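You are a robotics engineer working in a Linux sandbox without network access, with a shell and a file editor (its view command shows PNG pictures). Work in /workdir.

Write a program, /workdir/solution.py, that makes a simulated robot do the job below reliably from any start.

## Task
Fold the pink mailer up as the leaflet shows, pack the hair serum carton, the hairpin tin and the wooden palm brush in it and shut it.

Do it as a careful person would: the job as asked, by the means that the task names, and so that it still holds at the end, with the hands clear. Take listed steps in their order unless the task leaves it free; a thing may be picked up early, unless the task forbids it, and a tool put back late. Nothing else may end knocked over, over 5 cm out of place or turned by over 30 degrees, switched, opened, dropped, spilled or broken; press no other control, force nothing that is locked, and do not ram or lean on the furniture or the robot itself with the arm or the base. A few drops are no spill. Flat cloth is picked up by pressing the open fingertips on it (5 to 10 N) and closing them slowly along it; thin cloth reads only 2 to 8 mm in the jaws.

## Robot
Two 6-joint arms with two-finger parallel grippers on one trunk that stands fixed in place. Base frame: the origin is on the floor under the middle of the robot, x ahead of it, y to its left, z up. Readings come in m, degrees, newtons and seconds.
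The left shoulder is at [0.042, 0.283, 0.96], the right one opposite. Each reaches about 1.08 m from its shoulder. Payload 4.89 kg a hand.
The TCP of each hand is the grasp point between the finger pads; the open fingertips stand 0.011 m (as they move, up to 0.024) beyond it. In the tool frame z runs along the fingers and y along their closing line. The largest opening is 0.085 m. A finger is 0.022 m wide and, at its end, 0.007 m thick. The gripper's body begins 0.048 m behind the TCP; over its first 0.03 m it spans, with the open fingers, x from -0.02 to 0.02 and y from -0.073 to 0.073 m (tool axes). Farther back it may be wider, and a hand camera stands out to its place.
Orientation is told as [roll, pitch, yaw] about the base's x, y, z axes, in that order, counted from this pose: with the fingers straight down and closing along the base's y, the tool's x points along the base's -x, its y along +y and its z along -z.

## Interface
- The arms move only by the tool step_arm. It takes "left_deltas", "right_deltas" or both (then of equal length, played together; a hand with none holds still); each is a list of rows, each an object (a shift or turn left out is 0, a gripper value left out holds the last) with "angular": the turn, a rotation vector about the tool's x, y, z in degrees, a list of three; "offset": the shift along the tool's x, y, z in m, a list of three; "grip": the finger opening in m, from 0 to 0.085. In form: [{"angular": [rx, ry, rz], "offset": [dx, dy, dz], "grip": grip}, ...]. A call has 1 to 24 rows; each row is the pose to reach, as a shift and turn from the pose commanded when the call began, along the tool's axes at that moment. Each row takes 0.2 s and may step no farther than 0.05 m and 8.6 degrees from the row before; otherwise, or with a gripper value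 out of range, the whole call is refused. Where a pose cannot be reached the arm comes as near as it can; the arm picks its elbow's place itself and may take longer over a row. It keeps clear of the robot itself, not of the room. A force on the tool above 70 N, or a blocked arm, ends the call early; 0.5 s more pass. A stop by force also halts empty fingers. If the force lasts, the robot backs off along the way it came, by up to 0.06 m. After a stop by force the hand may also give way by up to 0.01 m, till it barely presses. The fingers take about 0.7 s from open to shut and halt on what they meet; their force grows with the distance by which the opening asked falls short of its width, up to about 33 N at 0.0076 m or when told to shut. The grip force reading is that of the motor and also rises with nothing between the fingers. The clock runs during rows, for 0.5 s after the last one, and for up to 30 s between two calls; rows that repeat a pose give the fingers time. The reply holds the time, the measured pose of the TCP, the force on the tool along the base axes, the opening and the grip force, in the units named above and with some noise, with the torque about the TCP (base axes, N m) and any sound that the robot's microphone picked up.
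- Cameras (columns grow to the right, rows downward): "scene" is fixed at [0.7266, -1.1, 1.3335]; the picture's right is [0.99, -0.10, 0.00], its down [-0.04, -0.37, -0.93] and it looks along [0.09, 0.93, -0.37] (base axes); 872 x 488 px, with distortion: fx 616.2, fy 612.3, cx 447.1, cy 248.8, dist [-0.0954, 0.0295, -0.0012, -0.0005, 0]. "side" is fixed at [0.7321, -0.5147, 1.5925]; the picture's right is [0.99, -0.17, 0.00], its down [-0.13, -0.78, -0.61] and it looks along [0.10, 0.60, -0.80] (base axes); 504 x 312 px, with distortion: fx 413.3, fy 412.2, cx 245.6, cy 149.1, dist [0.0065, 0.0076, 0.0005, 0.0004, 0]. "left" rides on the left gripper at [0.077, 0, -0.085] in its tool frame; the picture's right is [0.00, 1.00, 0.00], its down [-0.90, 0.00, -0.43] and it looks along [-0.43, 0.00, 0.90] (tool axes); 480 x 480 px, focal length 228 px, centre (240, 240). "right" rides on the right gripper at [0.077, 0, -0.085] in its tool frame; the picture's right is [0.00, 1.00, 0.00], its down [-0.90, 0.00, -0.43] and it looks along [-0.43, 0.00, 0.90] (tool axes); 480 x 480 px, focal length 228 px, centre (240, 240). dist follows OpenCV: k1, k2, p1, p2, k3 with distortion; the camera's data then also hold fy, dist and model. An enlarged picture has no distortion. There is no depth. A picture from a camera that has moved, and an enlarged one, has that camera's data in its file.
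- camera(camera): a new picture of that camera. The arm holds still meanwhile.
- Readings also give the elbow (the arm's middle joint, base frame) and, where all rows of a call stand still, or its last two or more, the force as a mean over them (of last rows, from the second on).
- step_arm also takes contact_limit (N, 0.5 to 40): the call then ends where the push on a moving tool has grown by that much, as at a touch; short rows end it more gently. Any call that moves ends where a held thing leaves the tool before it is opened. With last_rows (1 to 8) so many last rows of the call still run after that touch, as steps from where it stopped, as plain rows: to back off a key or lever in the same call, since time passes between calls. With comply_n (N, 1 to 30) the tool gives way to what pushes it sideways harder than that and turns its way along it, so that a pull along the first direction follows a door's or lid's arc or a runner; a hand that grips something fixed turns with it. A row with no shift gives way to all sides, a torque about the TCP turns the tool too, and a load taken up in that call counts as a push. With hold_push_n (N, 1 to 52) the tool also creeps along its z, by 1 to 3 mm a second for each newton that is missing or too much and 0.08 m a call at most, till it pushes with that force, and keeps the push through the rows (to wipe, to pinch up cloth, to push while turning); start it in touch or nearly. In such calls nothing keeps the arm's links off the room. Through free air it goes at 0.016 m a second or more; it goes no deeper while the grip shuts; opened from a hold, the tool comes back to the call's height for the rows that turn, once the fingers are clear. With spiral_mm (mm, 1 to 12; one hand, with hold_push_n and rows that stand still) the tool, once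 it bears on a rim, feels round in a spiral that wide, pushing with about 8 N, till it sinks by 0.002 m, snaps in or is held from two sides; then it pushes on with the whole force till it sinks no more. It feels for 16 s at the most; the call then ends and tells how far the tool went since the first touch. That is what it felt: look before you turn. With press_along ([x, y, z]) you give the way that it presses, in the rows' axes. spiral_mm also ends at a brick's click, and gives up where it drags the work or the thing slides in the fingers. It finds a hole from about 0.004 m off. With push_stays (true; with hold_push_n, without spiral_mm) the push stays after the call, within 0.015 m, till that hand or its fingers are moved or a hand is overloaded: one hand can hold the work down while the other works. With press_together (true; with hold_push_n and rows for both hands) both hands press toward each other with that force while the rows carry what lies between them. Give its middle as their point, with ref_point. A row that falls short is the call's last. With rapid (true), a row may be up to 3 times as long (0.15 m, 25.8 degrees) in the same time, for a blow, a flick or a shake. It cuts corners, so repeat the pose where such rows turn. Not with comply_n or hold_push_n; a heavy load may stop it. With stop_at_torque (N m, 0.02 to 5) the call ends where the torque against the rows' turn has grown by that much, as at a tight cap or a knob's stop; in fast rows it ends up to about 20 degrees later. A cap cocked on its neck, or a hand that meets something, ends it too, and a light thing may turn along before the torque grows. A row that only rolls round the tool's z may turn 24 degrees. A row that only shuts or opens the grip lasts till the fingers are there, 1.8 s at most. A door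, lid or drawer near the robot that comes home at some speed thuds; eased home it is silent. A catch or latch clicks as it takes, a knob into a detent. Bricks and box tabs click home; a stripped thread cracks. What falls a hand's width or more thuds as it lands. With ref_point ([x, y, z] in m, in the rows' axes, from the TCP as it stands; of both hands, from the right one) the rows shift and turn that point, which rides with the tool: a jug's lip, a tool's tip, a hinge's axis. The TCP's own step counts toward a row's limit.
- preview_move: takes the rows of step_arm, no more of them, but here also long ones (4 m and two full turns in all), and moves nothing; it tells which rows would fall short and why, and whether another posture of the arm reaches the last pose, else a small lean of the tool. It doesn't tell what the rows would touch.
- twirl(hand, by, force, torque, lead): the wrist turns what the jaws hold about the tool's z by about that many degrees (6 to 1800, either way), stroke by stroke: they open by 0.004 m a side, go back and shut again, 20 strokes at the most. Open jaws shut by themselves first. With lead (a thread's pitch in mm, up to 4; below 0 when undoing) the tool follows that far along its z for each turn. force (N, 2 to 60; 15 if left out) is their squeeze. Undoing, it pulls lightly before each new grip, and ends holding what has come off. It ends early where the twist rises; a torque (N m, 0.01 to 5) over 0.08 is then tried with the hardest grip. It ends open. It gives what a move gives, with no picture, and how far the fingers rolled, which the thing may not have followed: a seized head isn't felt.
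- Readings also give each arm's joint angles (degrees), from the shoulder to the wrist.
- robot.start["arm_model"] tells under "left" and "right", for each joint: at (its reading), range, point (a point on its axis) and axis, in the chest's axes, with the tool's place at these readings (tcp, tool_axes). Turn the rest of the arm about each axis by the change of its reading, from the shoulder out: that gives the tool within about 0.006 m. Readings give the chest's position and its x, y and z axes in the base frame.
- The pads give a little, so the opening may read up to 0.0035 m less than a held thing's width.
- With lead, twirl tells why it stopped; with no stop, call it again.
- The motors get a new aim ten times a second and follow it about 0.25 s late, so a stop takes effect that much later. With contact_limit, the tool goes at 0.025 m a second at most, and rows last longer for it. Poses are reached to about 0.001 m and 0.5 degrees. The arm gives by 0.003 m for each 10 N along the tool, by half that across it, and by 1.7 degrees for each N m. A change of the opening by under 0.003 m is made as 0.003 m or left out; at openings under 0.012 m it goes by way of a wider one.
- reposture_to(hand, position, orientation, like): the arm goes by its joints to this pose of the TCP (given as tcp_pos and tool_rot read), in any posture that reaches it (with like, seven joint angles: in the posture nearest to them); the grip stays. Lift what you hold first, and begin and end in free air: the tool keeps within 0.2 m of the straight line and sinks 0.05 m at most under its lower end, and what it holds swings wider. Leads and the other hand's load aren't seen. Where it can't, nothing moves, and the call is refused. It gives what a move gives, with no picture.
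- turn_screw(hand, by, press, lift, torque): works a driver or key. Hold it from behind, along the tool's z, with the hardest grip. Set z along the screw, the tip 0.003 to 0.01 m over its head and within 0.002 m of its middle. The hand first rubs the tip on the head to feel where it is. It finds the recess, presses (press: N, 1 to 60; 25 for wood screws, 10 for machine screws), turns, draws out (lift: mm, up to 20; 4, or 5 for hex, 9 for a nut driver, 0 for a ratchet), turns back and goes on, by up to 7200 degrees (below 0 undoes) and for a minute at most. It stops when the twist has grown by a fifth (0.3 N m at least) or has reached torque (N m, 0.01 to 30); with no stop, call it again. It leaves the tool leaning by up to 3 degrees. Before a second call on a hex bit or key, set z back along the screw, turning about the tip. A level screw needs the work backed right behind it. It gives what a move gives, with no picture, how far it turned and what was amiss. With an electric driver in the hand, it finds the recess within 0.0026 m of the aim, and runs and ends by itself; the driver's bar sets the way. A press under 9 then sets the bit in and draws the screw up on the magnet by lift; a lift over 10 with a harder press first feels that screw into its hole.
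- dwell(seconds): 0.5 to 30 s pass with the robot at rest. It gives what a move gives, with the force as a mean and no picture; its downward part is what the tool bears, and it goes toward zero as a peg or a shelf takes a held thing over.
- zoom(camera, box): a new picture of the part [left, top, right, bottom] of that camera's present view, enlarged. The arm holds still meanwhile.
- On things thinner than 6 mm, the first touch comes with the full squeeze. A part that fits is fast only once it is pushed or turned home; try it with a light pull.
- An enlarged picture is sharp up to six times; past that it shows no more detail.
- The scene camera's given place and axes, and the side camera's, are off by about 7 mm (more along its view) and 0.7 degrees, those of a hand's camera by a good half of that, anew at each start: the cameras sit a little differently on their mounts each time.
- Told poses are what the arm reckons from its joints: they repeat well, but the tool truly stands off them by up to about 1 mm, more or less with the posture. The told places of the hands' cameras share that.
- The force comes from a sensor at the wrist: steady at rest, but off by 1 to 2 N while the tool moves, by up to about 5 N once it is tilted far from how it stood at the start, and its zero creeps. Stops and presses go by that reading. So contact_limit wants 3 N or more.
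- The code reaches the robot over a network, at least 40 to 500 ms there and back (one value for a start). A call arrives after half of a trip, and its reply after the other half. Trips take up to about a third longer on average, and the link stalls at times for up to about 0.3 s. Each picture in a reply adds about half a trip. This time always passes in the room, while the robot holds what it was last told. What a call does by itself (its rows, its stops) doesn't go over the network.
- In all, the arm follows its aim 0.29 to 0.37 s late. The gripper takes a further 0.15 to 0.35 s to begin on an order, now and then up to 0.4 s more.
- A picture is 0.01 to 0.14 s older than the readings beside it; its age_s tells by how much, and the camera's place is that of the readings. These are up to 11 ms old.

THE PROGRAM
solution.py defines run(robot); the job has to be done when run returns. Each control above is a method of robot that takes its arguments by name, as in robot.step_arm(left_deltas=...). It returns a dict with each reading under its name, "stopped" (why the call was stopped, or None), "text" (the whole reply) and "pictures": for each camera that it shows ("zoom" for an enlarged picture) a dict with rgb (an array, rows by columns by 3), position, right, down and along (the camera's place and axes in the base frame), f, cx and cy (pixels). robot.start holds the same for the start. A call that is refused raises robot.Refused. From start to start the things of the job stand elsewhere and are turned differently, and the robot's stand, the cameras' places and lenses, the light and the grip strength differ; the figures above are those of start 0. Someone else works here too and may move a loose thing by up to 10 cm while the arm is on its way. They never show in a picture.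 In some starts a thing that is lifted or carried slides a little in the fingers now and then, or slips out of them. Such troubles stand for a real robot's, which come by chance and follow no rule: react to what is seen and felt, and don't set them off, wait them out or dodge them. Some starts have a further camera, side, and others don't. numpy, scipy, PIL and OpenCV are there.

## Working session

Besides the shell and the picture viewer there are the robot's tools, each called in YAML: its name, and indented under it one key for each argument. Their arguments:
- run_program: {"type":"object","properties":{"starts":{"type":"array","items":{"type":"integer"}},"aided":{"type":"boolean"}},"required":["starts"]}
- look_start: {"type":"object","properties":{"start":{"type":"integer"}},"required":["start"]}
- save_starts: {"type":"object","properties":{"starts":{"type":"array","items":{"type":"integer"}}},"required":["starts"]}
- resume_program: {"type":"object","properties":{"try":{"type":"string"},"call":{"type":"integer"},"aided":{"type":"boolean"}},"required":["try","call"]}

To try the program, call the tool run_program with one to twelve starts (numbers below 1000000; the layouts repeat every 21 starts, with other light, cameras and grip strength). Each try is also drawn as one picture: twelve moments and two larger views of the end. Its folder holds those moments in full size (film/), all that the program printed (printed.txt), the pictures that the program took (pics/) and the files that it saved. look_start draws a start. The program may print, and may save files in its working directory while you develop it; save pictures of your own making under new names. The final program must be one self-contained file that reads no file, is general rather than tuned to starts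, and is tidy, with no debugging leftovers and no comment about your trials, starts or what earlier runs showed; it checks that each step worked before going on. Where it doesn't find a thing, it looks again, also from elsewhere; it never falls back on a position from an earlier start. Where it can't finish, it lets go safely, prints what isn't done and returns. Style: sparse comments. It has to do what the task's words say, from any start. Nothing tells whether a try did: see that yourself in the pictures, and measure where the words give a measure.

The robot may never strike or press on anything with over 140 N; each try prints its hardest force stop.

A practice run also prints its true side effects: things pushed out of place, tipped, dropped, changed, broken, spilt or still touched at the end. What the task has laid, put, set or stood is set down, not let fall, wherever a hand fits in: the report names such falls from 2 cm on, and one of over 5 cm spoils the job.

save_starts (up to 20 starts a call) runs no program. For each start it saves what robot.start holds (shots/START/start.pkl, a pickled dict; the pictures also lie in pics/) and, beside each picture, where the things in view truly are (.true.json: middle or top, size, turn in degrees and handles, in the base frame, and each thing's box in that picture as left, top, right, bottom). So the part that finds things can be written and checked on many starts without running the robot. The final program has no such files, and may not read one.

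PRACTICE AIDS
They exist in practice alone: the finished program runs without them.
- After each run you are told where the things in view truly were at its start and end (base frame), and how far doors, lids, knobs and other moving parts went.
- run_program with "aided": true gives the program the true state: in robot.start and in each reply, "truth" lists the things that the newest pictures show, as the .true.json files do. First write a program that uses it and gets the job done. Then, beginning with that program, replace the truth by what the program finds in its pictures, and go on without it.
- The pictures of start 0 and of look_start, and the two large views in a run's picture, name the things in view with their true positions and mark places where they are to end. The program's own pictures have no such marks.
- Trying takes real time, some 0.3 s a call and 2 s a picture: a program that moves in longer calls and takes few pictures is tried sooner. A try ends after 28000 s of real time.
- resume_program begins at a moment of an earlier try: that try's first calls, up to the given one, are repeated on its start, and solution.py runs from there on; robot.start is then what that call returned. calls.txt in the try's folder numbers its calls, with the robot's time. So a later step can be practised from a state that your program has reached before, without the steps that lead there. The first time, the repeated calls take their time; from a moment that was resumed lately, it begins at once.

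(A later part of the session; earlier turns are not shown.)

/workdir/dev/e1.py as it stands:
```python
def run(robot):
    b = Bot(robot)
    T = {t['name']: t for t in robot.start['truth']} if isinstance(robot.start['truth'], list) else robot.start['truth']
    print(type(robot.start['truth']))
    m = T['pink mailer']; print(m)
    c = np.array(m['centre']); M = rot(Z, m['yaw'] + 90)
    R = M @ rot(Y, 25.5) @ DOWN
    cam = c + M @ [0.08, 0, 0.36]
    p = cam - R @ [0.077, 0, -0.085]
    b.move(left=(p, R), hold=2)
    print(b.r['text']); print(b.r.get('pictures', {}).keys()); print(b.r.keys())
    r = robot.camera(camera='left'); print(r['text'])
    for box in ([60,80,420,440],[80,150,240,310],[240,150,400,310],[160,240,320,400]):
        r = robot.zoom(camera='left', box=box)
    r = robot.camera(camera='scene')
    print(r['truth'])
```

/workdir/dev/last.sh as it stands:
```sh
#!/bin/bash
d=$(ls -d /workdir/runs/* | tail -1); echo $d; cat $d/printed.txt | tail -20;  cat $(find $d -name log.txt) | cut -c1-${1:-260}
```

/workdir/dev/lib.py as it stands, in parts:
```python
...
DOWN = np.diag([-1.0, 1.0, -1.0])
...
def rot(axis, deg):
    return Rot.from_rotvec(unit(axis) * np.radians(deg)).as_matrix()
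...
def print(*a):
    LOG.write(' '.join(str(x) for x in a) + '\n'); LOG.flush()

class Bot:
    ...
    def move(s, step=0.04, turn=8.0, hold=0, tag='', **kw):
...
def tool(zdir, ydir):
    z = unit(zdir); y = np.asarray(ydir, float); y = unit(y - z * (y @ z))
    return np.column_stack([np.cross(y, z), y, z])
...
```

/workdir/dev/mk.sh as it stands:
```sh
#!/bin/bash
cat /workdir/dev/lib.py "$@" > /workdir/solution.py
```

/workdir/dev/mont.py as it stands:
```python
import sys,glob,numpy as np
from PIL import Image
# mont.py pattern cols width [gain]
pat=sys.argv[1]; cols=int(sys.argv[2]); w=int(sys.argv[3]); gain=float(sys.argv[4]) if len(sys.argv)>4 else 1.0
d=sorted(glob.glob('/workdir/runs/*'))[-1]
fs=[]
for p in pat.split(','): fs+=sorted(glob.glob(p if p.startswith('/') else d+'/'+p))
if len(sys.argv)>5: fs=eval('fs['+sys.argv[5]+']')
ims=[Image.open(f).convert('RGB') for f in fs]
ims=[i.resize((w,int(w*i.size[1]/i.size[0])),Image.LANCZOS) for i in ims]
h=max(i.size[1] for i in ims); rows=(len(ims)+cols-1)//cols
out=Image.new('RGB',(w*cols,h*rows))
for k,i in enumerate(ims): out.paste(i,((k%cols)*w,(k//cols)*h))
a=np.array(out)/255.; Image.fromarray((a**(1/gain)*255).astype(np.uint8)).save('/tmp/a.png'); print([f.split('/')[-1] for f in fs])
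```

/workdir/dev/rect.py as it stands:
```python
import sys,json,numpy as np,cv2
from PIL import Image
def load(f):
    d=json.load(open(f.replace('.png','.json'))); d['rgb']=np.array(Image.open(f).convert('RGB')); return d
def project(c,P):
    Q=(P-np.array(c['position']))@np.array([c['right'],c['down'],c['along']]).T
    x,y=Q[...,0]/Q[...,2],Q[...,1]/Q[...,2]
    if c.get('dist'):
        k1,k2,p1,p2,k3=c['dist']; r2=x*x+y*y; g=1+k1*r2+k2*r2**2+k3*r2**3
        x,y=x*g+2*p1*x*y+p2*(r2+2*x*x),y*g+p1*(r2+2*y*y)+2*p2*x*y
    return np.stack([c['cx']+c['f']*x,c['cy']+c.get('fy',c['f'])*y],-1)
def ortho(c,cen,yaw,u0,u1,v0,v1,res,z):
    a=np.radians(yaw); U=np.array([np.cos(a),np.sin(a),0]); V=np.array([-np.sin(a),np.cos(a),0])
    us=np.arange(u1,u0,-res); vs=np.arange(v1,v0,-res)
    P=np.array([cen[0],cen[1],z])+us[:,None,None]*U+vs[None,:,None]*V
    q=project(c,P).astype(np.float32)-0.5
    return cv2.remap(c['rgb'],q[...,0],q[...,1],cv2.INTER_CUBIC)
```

```bash
cd /workdir; cat > dev/e3.py <<'E'

def run(robot):
    b = Bot(robot)
    RL = tool([0, -1, 0], [1, 0, 0])
    RL = rot(X, 0) @ RL
    print(RL)
    RL = rot(X, -64.5) @ rot(Z, -90) @ DOWN
    cam = np.array([0.55, 0.25, 1.08])
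    pl = cam - RL @ [0.077, 0, -0.085]
    print(pl, RL @ [-0.43, 0, 0.9])
    b.move(right=(np.array([0.55, -0.2, 0.98]), DOWN, 0.0), left=(pl, RL), hold=3)
    for yaw, g in ((0, 0), (90, 0), (90, 0.04), (90, 0.085)):
        b.move(right=(np.array([0.55, -0.2, 0.98]), rot(Z, yaw) @ DOWN, g), hold=5)
        robot.camera(camera='left')
        pickle.dump(b.r, open(f'r_{yaw}_{g}.pkl', 'wb'))
        robot.zoom(camera='left', box=[130, 0, 350, 220])
E
dev/mk.sh dev/e3.py
cat > /tmp/t.py <<'E'
import sys; sys.path.insert(0,'/workdir/dev')
from rect import *
import pickle
ims=[]
for s in range(21):
    st=pickle.load(open(f'/workdir/shots/{s}/start.pkl','rb'))
    im=ortho(st['pictures']['side'],[0,0],0,0.5,1.35,-0.45,0.65,0.004,0.74)
    im=np.clip(im*1.5,0,255).astype(np.uint8)
    y=int((1.35-0.62)/0.004); im[y,::4]=(0,255,0)
    cv2.putText(im,str(s),(5,20),0,0.6,(255,255,0))
    ims.append(im)
ims+= [ims[0]*0]*3
Image.fromarray(np.vstack([np.hstack(ims[i*6:i*6+6]) for i in range(4)])).save('/tmp/b.png')
E
python3 /tmp/t.py
```

```text
Traceback (most recent call last):
  File "/tmp/t.py", line 7, in <module>
    im=ortho(st['pictures']['side'],[0,0],0,0.5,1.35,-0.45,0.65,0.004,0.74)
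  File "/workdir/dev/rect.py", line 16, in ortho
    q=project(c,P).astype(np.float32)-0.5
      ~~~~~~~^^^^^
  File "/workdir/dev/rect.py", line 8, in project
    if c.get('dist'):
       ~~~~~^^^^^^^^
ValueError: The truth value of an array with more than one element is ambiguous. Use a.any() or a.all()
```

run_program:
  starts: [9]

```text
start 9: the program ran to its end; ended at 23 s after 13 calls; force stops 0; side effects: none; picture: runs/011_start9/film.png
truly, at the start (base frame, m): pink mailer middle [0.776, 0.173, 0.741], turned -99.0 degrees; hair serum carton middle [0.838, -0.153, 0.757], turned -85.0 degrees; pink mailer inside top [0.78, 0.172, 0.743], turned -99.0 degrees; hairpin tin middle [0.754, -0.167, 0.756], turned -78.0 degrees; wooden palm brush middle [0.922, -0.14, 0.757], turned -75.0 degrees; pink mailer left front ear middle [0.712, 0.302, 0.741], turned to -0.0 degrees (shut 90.0, open 0.0); pink mailer front wall middle [0.691, 0.187, 0.741], turned to 0.0 degrees (shut 90.0, open 0.0); pink mailer left outer wall middle [0.798, 0.304, 0.741], turned to -0.0 degrees (shut 90.0, open 0.0); goods board middle [0.838, -0.153, 0.744], turned -81.0 degrees; pink mailer left wall top middle [0.804, 0.341, 0.741], turned to -0.0 degrees (shut 90.0, open 0.0); pink mailer left inner wall middle [0.81, 0.378, 0.741], turned to -0.0 degrees (shut 90.0, open 0.0); pink mailer left back ear middle [0.878, 0.275, 0.741], turned to 0.0 degrees (shut 90.0, open 0.0); pink mailer back wall middle [0.861, 0.158, 0.741], turned to -0.0 degrees (shut 90.0, open 0.0); pink mailer right inner wall middle [0.742, -0.032, 0.741], turned to -0.0 degrees (shut 90.0, open 0.0); pink mailer right front ear middle [0.673, 0.07, 0.741], turned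 to -0.0 degrees (shut 90.0, open 0.0); hair towel middle [0.989, -0.393, 0.758], its own corners [[0.944, -0.27, 0.744], [1.063, -0.308, 0.743], [1.13, -0.418, 0.743], [0.932, -0.479, 0.743]], 34% lying open
truly, at the end (base frame, m): pink mailer middle [0.776, 0.173, 0.741], turned -99.0 degrees; hair serum carton middle [0.838, -0.153, 0.757], turned -85.0 degrees; pink mailer inside top [0.78, 0.172, 0.743], turned -99.0 degrees; hairpin tin middle [0.754, -0.167, 0.756], turned -78.0 degrees; wooden palm brush middle [0.922, -0.14, 0.757], turned -75.0 degrees; pink mailer right inner wall middle [0.742, -0.032, 0.741], turned to -0.0 degrees (shut 90.0, open 0.0); pink mailer right wall top middle [0.748, 0.004, 0.741], turned to -0.0 degrees (shut 90.0, open 0.0); goods board middle [0.838, -0.153, 0.744], turned -81.0 degrees; pink mailer right front ear middle [0.673, 0.07, 0.741], turned to -0.0 degrees (shut 90.0, open 0.0); pink mailer right outer wall middle [0.754, 0.041, 0.741], turned to -0.0 degrees (shut 90.0, open 0.0); pink mailer front wall middle [0.691, 0.187, 0.741], turned to 0.0 degrees (shut 90.0, open 0.0); pink mailer left front ear middle [0.712, 0.302, 0.741], turned to -0.0 degrees (shut 90.0, open 0.0); pink mailer right back ear middle [0.84, 0.043, 0.741], turned to 0.0 degrees (shut 90.0, open 0.0)
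truly, parts that move: pink mailer left front ear turns from 90 (shut) to 0 (open) degrees: -0 at the start, -0 to -0 on the way, -0 at the end; pink mailer front wall turns from 90 (shut) to 0 (open) degrees: 0 at the start, 0 to 0 on the way, 0 at the end; pink mailer left outer wall turns from 90 (shut) to 0 (open) degrees: -0 at the start, -0 to -0 on the way, -0 at the end; pink mailer left wall top turns from 90 (shut) to 0 (open) degrees: -0 at the start, -0 to -0 on the way, -0 at the end; pink mailer left inner wall turns from 90 (shut) to 0 (open) degrees: -0 at the start, -0 to -0 on the way, -0 at the end; pink mailer left back ear turns from 90 (shut) to 0 (open) degrees: 0 at the start, 0 to 0 on the way, 0 at the end; pink mailer back wall turns from 90 (shut) to 0 (open) degrees: -0 at the start, -0 to -0 on the way, -0 at the end; pink mailer right inner wall turns from 90 (shut) to 0 (open) degrees: -0 at the start, -0 to -0 on the way, -0 at the end
```

View /tmp/b.png

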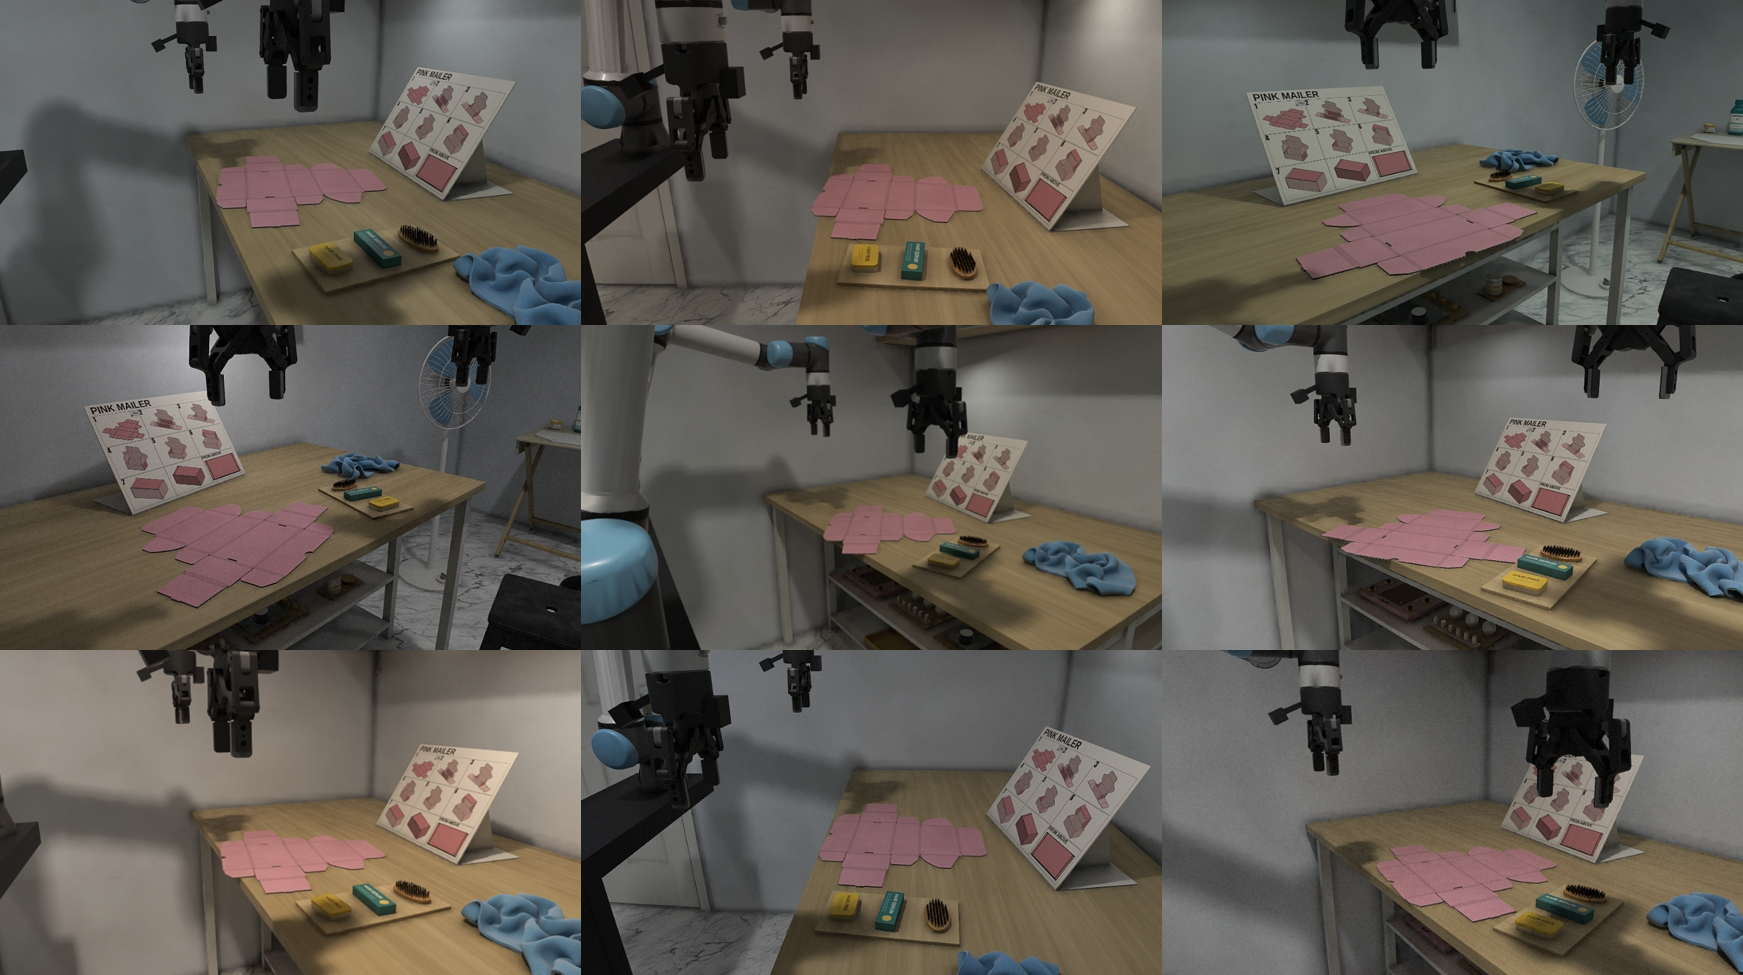

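```bash
cd /workdir; dev/last.sh; python3 dev/mont.py 'pics/*left.png,pics/*zoom.png' 5 300 1.5
```

```text
/workdir/runs/011_start9
[[ 0.  1.  0.]
 [ 0.  0. -1.]
 [-1.  0.  0.]]
[0.55       0.1401309  1.11290562] [ 9.54791801e-17 -9.97446528e-01  6.51685143e-04]
[1]  t=4.3 | l p=[0.5505 0.1407 1.1135] e=[0.5 0.6 0.6] 0.4d F=[ 2.1 -0.9 -2.5] g=0.0851 | r p=[ 0.5506 -0.1996  0.9799] e=[ 0.6  0.4 -0.1] 0.1d F=[ 0.6 -0.2  0.7] g=0.0   
[2]  t=6.6 | r p=[ 0.5506 -0.1996  0.9799] e=[ 0.6  0.4 -0.1] 0.1d F=[ 0.4 -0.4  0.7] g=0.0   
[3]  t=12.5 | r p=[ 0.5506 -0.1996  0.98  ] e=[0.6 0.4 0. ] 0.1d F=[-0.2 -0.5  0.6] g=0.0   
[4]  t=16.7 | r p=[ 0.5506 -0.1996  0.98  ] e=[0.6 0.4 0. ] 0.1d F=[-0.1 -0.6  0.5] g=0.0399   
[5]  t=21.2 | r p=[ 0.5506 -0.1996  0.98  ] e=[0.6 0.4 0. ] 0.1d F=[-0.2 -0.4  0.5] g=0.0851   
['000_left.png', '004_left.png', '008_left.png', '011_left.png', '015_left.png', '005_zoom.png', '009_zoom.png', '012_zoom.png', '016_zoom.png']
```

View /tmp/a.png

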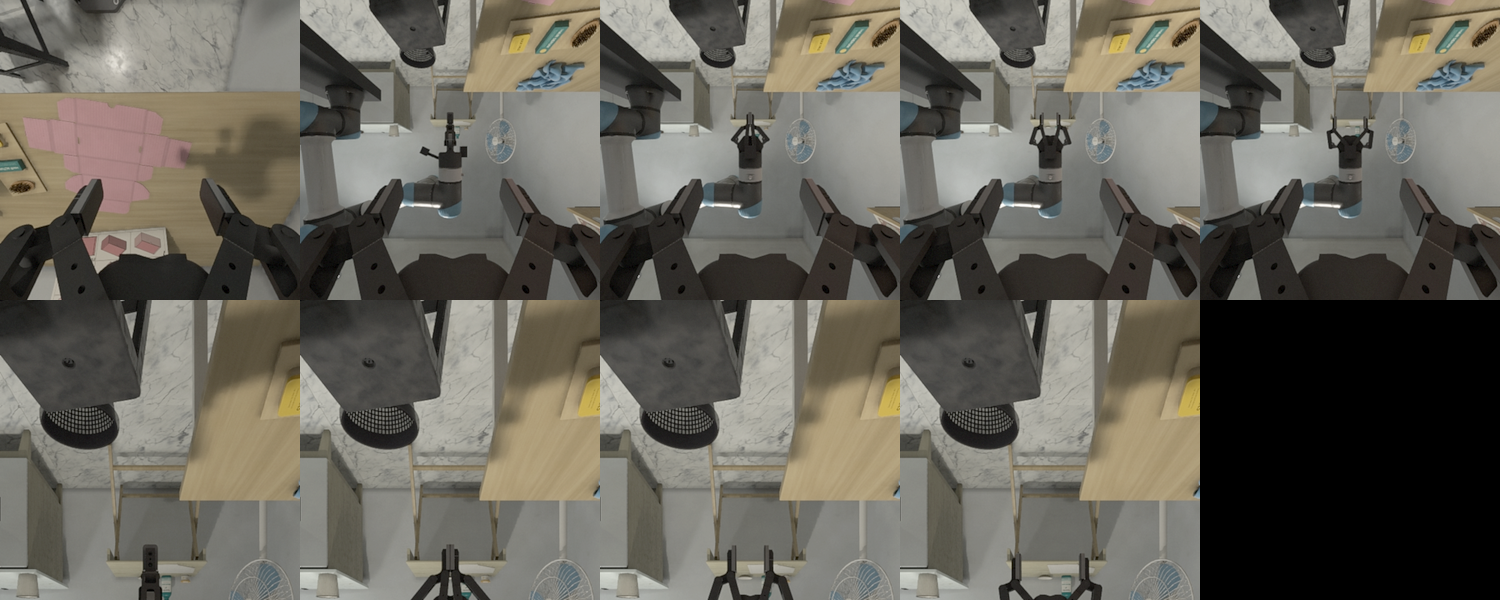

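```bash
cd /workdir && ls && ls dev && cat dev/lib.py && cat dev/mk.sh dev/last.sh dev/mont.py dev/rect.py
```

```text
dev
pics
runs
shots
solution.py
start0
e1.py
e2.py
e3.py
last.sh
lib.py
mk.sh
mont.py
rect.py
import numpy as np, cv2, pickle
from scipy.spatial.transform import Rotation as Rot, Slerp

DOWN = np.diag([-1.0, 1.0, -1.0])
def unit(v):
    v = np.asarray(v, float); return v / np.linalg.norm(v)
def rot(axis, deg):
    return Rot.from_rotvec(unit(axis) * np.radians(deg)).as_matrix()
X, Y, Z = np.eye(3)
def read_pose(r, h):
    return np.array(r[h + '_tcp_pos'], float), Rot.from_euler('xyz', r[h + '_tool_rot'], degrees=True).as_matrix() @ DOWN
def rpy(R):
    return Rot.from_matrix(R @ DOWN.T).as_euler('xyz', degrees=True)
def angle(A, B):
    return np.degrees(Rot.from_matrix(A.T @ B).magnitude())

LOG = open('log.txt', 'w')
def print(*a):
    LOG.write(' '.join(str(x) for x in a) + '\n'); LOG.flush()

class Bot:
    def __init__(s, robot):
        s.robot = robot; s.r = robot.start
        s.cmd = {h: read_pose(s.r, h) for h in ('left', 'right')}
        s.grip = {h: min(0.085, s.r[h + '_grip_width']) for h in ('left', 'right')}
        s.n = 0; s.show = True
    def pose(s, h): return read_pose(s.r, h)
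    def force(s, h): return np.array(s.r[h + '_ft_force'])
    def sync(s, h): s.cmd[h] = s.pose(h)
    def move(s, step=0.04, turn=8.0, hold=0, tag='', **kw):
        paths = {h: kw.pop(h) for h in ('left', 'right') if h in kw}
        paths = {h: (p if isinstance(p, list) else [p]) for h, p in paths.items()}
        n = max(len(p) for p in paths.values())
        rows = {h: [] for h in paths}
        cur = {h: s.cmd[h] for h in paths}
        for i in range(n):
            k = 1; tg = {}
            for h, p in paths.items():
                w = p[min(i, len(p) - 1)]; tg[h] = w
                k = max(k, int(np.ceil(np.linalg.norm(w[0] - cur[h][0]) / step - 1e-6)), int(np.ceil(angle(cur[h][1], w[1]) / turn - 1e-6)))
            for h in paths:
                w = tg[h]; dv = Rot.from_matrix(cur[h][1].T @ w[1]).as_rotvec()
                for j in range(1, k + 1):
                    rows[h].append((cur[h][0] + (w[0] - cur[h][0]) * j / k, cur[h][1] @ Rot.from_rotvec(dv * j / k).as_matrix(), w[2] if len(w) > 2 else None))
                cur[h] = (np.array(w[0], float), w[1])
        for h in rows: rows[h] += [rows[h][-1]] * hold
        N = len(next(iter(rows.values())))
        for a in range(0, N, 24):
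            args = {}
            for h in rows:
                p0, R0 = s.cmd[h]; out = []
                for p, R, g in rows[h][a:a + 24]:
                    d = {'offset': (R0.T @ (p - p0)).tolist(), 'angular': Rot.from_matrix(R0.T @ R).as_rotvec(degrees=True).tolist()}
                    if g is not None: d['grip'] = float(g); s.grip[h] = g
                    out.append(d)
                args[h + '_deltas'] = out
            s.r = s.robot.step_arm(**args, **kw); s.n += 1
            for h in rows: s.cmd[h] = rows[h][a:a + 24][-1][:2]
            s.log(tag, rows.keys())
            if s.r['stopped']:
                for h in rows: s.sync(h)
                return s.r
        return s.r
    def log(s, tag, hands=('left', 'right')):
        t = f"[{s.n}] {tag} t={s.r['time_s']:.1f}"
        for h in hands:
            p, R = s.pose(h)
            t += f" | {h[0]} p={np.round(p,4)} e={np.round((p-s.cmd[h][0])*1000,1)} {angle(R,s.cmd[h][1]):.1f}d F={s.force(h)} g={s.r[h+'_grip_width']}"
        extra = [l for l in s.r['text'].split('\n') if not l.startswith(('left_', 'right_', 'time_s', 'chest', 'left joints', 'right joints', 'stopped in'))]
        print(t, (s.r['stopped'] or '')[:90], ' ; '.join(extra), angles(s.r) if s.r.get('truth') and s.show else '')

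def tool(zdir, ydir):
    z = unit(zdir); y = np.asarray(ydir, float); y = unit(y - z * (y @ z))
    return np.column_stack([np.cross(y, z), y, z])
def truth(r):
    return {t['name'].replace('pink mailer ', ''): t for t in r['truth']}
def angles(r):
    T = truth(r)
    s = ' '.join(f"{''.join(w[0] for w in n.split())}={t['now']:.0f}" for n, t in sorted(T.items()) if 'now' in t)
    if 'pink mailer' in T: s += f" M={T['pink mailer']['centre']} {T['pink mailer']['yaw']+90} tilt {T['pink mailer']['tilt']}"
    return s
#!/bin/bash
cat /workdir/dev/lib.py "$@" > /workdir/solution.py
#!/bin/bash
d=$(ls -d /workdir/runs/* | tail -1); echo $d; cat $d/printed.txt | tail -20;  cat $(find $d -name log.txt) | cut -c1-${1:-260}
import sys,glob,numpy as np
from PIL import Image
# mont.py pattern cols width [gain]
pat=sys.argv[1]; cols=int(sys.argv[2]); w=int(sys.argv[3]); gain=float(sys.argv[4]) if len(sys.argv)>4 else 1.0
d=sorted(glob.glob('/workdir/runs/*'))[-1]
fs=[]
for p in pat.split(','): fs+=sorted(glob.glob(p if p.startswith('/') else d+'/'+p))
if len(sys.argv)>5: fs=eval('fs['+sys.argv[5]+']')
ims=[Image.open(f).convert('RGB') for f in fs]
ims=[i.resize((w,int(w*i.size[1]/i.size[0])),Image.LANCZOS) for i in ims]
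h=max(i.size[1] for i in ims); rows=(len(ims)+cols-1)//cols
out=Image.new('RGB',(w*cols,h*rows))
for k,i in enumerate(ims): out.paste(i,((k%cols)*w,(k//cols)*h))
a=np.array(out)/255.; Image.fromarray((a**(1/gain)*255).astype(np.uint8)).save('/tmp/a.png'); print([f.split('/')[-1] for f in fs])
import sys,json,numpy as np,cv2
from PIL import Image
def load(f):
    d=json.load(open(f.replace('.png','.json'))); d['rgb']=np.array(Image.open(f).convert('RGB')); return d
def project(c,P):
    Q=(P-np.array(c['position']))@np.array([c['right'],c['down'],c['along']]).T
    x,y=Q[...,0]/Q[...,2],Q[...,1]/Q[...,2]
    if c.get('dist'):
        k1,k2,p1,p2,k3=c['dist']; r2=x*x+y*y; g=1+k1*r2+k2*r2**2+k3*r2**3
        x,y=x*g+2*p1*x*y+p2*(r2+2*x*x),y*g+p1*(r2+2*y*y)+2*p2*x*y
    return np.stack([c['cx']+c['f']*x,c['cy']+c.get('fy',c['f'])*y],-1)
def ortho(c,cen,yaw,u0,u1,v0,v1,res,z):
    a=np.radians(yaw); U=np.array([np.cos(a),np.sin(a),0]); V=np.array([-np.sin(a),np.cos(a),0])
    us=np.arange(u1,u0,-res); vs=np.arange(v1,v0,-res)
    P=np.array([cen[0],cen[1],z])+us[:,None,None]*U+vs[None,:,None]*V
    q=project(c,P).astype(np.float32)-0.5
    return cv2.remap(c['rgb'],q[...,0],q[...,1],cv2.INTER_CUBIC)
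```

View /workdir/start0/pics/000_scene.png

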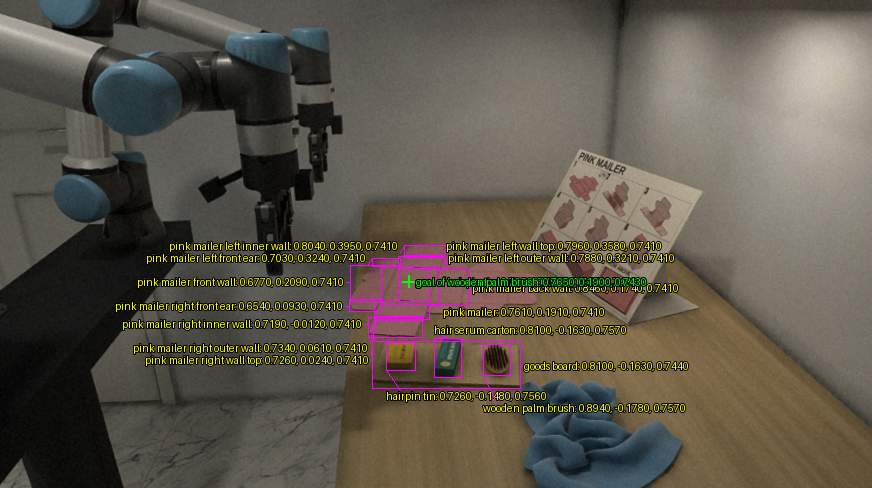

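```bash
cd /workdir && cat dev/e2.py; cat shots/0/pics/*scene.true.json | head -c 6000
```

```text
TIP = 0.0237
def run(robot):
    b = Bot(robot); b.show = False
    m = truth(robot.start)['pink mailer']
    c = np.array(m['centre']); c[2] = 0.74; M = rot(Z, m['yaw'] + 90)
    W = lambda u, v, z: c + M @ [u, v, z]
    RL = M @ rot(X, -45) @ rot(Z, -90) @ DOWN
    RR = M @ rot(Y, 0.5) @ DOWN
    at = lambda p, R, g=0.0: (p - R[:, 2] * TIP, R, g)
    v = -0.03
    b.move(left=at(W(0.07, -0.01, 0.05), RL), right=at(W(-0.135, v, 0.03), RR), hold=3, tag='above')
    b.move(left=at(W(0.07, -0.01, 0.012), RL), right=at(W(-0.135, v, 0.0000), RR), hold=2, tag='near')
    b.move(left=at(W(0.07, -0.01, -0.004), RL), step=0.002, hold=2, tag='press')
    def rep(tag):
        p, R = b.pose('right'); print('   ', tag, np.round(M.T @ (p - c) * 1000, 1), np.round(M.T @ b.force('right'), 1), truth(b.r)['front wall']['now'], truth(b.r)['pink mailer']['centre'], truth(b.r)['pink mailer']['yaw'], b.r['stopped'] or '', [k for k in b.r if 'reach' in k or 'robot' in k])
    log = b.log; b.log = lambda *a: None
    for u in np.arange(-0.130, -0.1235, 0.001):
        b.move(right=at(W(u, v, -0.0003), RR), hold=2); rep(f'side {u:.4f}')
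        if b.force('right')[0] < -7: break
    r = 0.0685
    def arc(th):
        t = np.radians(th); return W(u + r * (1 - np.cos(t)), v, r * np.sin(t) * 0.92)
    b.move(right=[at(arc(th), RR) for th in (4, 8, 12, 16, 20, 25, 30)], hold=2, step=0.01); rep('30')
    b.move(right=[at(arc(th) - M @ [0.002, 0, 0.002], RR) for th in (40, 50, 60)], hold=2, step=0.01); rep('60')
    b.move(right=at(W(-0.14, v, 0.03), RR), hold=3, step=0.005); rep('back')
    def face(th, rr=0.055):
        t = np.radians(th)
        if th <= 90:
            return W(-0.0515 - 0.0125 - r * np.cos(t), v, min(r * np.sin(t) - 0.012, rr))
        return W(-0.0515 - 0.011 - rr * np.cos(t) - 0.0015 * np.sin(t), v, 0.0015 + rr * np.sin(t) - 0.0015 * np.cos(t))
    for th in (75, 90, 105, 120, 135, 150):
        a0 = truth(b.r)['front wall']['now']
        if a0 < 4: return
        ks = list(np.arange(a0 - 8, th, 8)) + [th]
        b.move(right=[at(face(k), RR) for k in ks], hold=3, step=0.01); rep(f'push {th}')
        b.r = robot.dwell(seconds=1); rep('hold')
        b.move(right=[at(face(k), RR) for k in ks[::-1]], hold=3, step=0.01); rep('back')
    b.r = robot.dwell(seconds=30); rep('30s')
{"time_s": 0.0, "things": [{"name": "pink mailer", "centre": [0.761, 0.191, 0.741], "size": [0.196, 0.103, 0.003], "yaw": -102.0, "tilt": 0, "foot_top_z": [0.74, 0.743], "box": [381, 266, 439, 304]}, {"name": "hair serum carton", "centre": [0.81, -0.163, 0.757], "size": [0.1, 0.034, 0.018], "yaw": -104.0, "tilt": 0, "foot_top_z": [0.748, 0.766], "box": [434, 338, 461, 377]}, {"name": "pink mailer inside", "top": [0.765, 0.19, 0.743], "size": [0.152, 0.076], "yaw": -102.0}, {"name": "hairpin tin", "centre": [0.726, -0.148, 0.756], "size": [0.071, 0.046, 0.016], "yaw": -97.0, "tilt": 0, "foot_top_z": [0.748, 0.764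], "box": [386, 342, 415, 370]}, {"name": "wooden palm brush", "centre": [0.894, -0.178, 0.757], "size": [0.087, 0.046, 0.018], "yaw": -94.0, "tilt": 0, "foot_top_z": [0.748, 0.766], "box": [483, 344, 510, 375]}, {"name": "pink mailer front wall", "centre": [0.677, 0.209, 0.741], "moves": "turns", "axis": [0.21, 0.98, 0.0], "pivot": [0.711, 0.202, 0.741], "now": 0.0, "shut_open": [90.0, 0.0], "box": [350, 265, 398, 301]}, {"name": "pink mailer right front ear", "centre": [0.654, 0.093, 0.741], "handles": [[0.655, 0.076, 0.741]], "moves": "turns", "axis": [-0.98, 0.21, 0.0], "pivot": [0.657, 0.116, 0.741], "now": -0.0, "shut_open": [90.0, 0.0], "box": [349, 299, 380, 311]}, {"name": "pink mailer left front ear", "centre": [0.703, 0.324, 0.741], "handles": [[0.71, 0.339, 0.741]], "moves": "turns", "axis": [0.98, -0.21, 0.0], "pivot": [0.696, 0.302, 0.741], "now": -0.0, "shut_open": [90.0, 0.0], "box": [372, 258, 400, 266]}, {"name": "pink mailer right outer wall", "centre": [0.734, 0.061, 0.741], "moves": "turns", "axis": [-0.98, 0.21, 0.0], "pivot": [0.741, 0.095, 0.741], "now": -0.0, "shut_open": [90.0, 0.0], "box": [374, 301, 429, 319]}, {"name": "pink mailer left outer wall", "centre": [0.788, 0.321, 0.741], "moves": "turns", "axis": [0.98, -0.21, 0.0], "pivot": [0.781, 0.287, 0.741], "now": -0.0, "shut_open": [90.0, 0.0], "box": [398, 256, 444, 268]}, {"name": "pink mailer right wall top", "centre": [0.726, 0.024, 0.741], "moves": "turns", "axis": [-0.98, 0.21, 0.0], "pivot": [0.727, 0.027, 0.741], "now": -0.0, "shut_open": [90.0, 0.0], "box": [375, 316, 423, 320]}, {"name": "pink mailer left wall top", "centre": [0.796, 0.358, 0.741], "moves": "turns", "axis": [0.98, -0.21, 0.0], "pivot": [0.796, 0.355, 0.741], "now": -0.0, "shut_open": [90.0, 0.0], "box": [404, 255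, 442, 257]}, {"name": "pink mailer right inner wall", "centre": [0.719, -0.012, 0.741], "handles": [[0.713, -0.038, 0.741]], "moves": "turns", "axis": [-0.98, 0.21, 0.0], "pivot": [0.725, 0.021, 0.741], "now": -0.0, "shut_open": [90.0, 0.0], "box": [368, 317, 422, 337]}, {"name": "goods board", "centre": [0.81, -0.163, 0.744], "size": [0.13, 0.25, 0.008], "yaw": -100.0, "tilt": 0, "foot_top_z": [0.74, 0.748], "box": [372, 341, 520, 388]}, {"name": "pink mailer back wall", "centre": [0.846, 0.174, 0.741], "moves": "turns", "axis": [-0.21, -0.98, 0.0], "pivot": [0.812, 0.181, 0.741], "now": -0.0, "shut_open": [90.0, 0.0], "box": [429, 268, 468, 305]}, {"name": "pink mailer left inner wall", "centre": [0.804, 0.395, 0.741], "handles": [[0.809, 0.42, 0.741]], "moves": "turns", "axis": [0.98, -0.21, 0.0], "pivot": [0.797, 0.362, 0.741], "now": -0.0, "shut_open": [90.0, 0.0], "box": [404, 245, 444, 257]}]}
```

```bash
cd /workdir && sed -i "s/if c.get('dist'):/if c.get('dist') is not None:/" dev/rect.py && cat /tmp/t.py; ls runs; ls runs/00[1-4]*/pics
```

```text
import sys; sys.path.insert(0,'/workdir/dev')
from rect import *
import pickle
ims=[]
for s in range(21):
    st=pickle.load(open(f'/workdir/shots/{s}/start.pkl','rb'))
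    im=ortho(st['pictures']['side'],[0,0],0,0.5,1.35,-0.45,0.65,0.004,0.74)
    im=np.clip(im*1.5,0,255).astype(np.uint8)
    y=int((1.35-0.62)/0.004); im[y,::4]=(0,255,0)
    cv2.putText(im,str(s),(5,20),0,0.6,(255,255,0))
    ims.append(im)
ims+= [ims[0]*0]*3
Image.fromarray(np.vstack([np.hstack(ims[i*6:i*6+6]) for i in range(4)])).save('/tmp/b.png')
003_start9
004_start9
005_start9
006_start9
007_start9
008_start9
009_start9
010_start9
011_start9
runs/003_start9/pics:
000_left.json
000_left.png
000_right.json
000_right.png
000_scene.json
000_scene.png
000_side.json
000_side.png
001_zoom.json
001_zoom.png
002_zoom.json
002_zoom.png
003_zoom.json
003_zoom.png
004_zoom.json
004_zoom.png
005_zoom.json
005_zoom.png
006_zoom.json
006_zoom.png
007_zoom.json
007_zoom.png
008_zoom.json
008_zoom.png
010_zoom.json
010_zoom.png
011_zoom.json
011_zoom.png
012_zoom.json
012_zoom.png

runs/004_start9/pics:
000_left.json
000_left.png
000_right.json
000_right.png
000_scene.json
000_scene.png
000_side.json
000_side.png
002_left.json
002_left.png
003_zoom.json
003_zoom.png
004_zoom.json
004_zoom.png
005_zoom.json
005_zoom.png
006_zoom.json
006_zoom.png
008_scene.json
008_scene.png
```

```bash
cd /workdir && python3 /tmp/t.py; python3 dev/mont.py '/workdir/runs/003_start9/pics/*zoom.png' 4 430 1.4; cp /tmp/a.png /tmp/c.png
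```

```text
['001_zoom.png', '002_zoom.png', '003_zoom.png', '004_zoom.png', '005_zoom.png', '006_zoom.png', '007_zoom.png', '008_zoom.png', '010_zoom.png', '011_zoom.png', '012_zoom.png']
```

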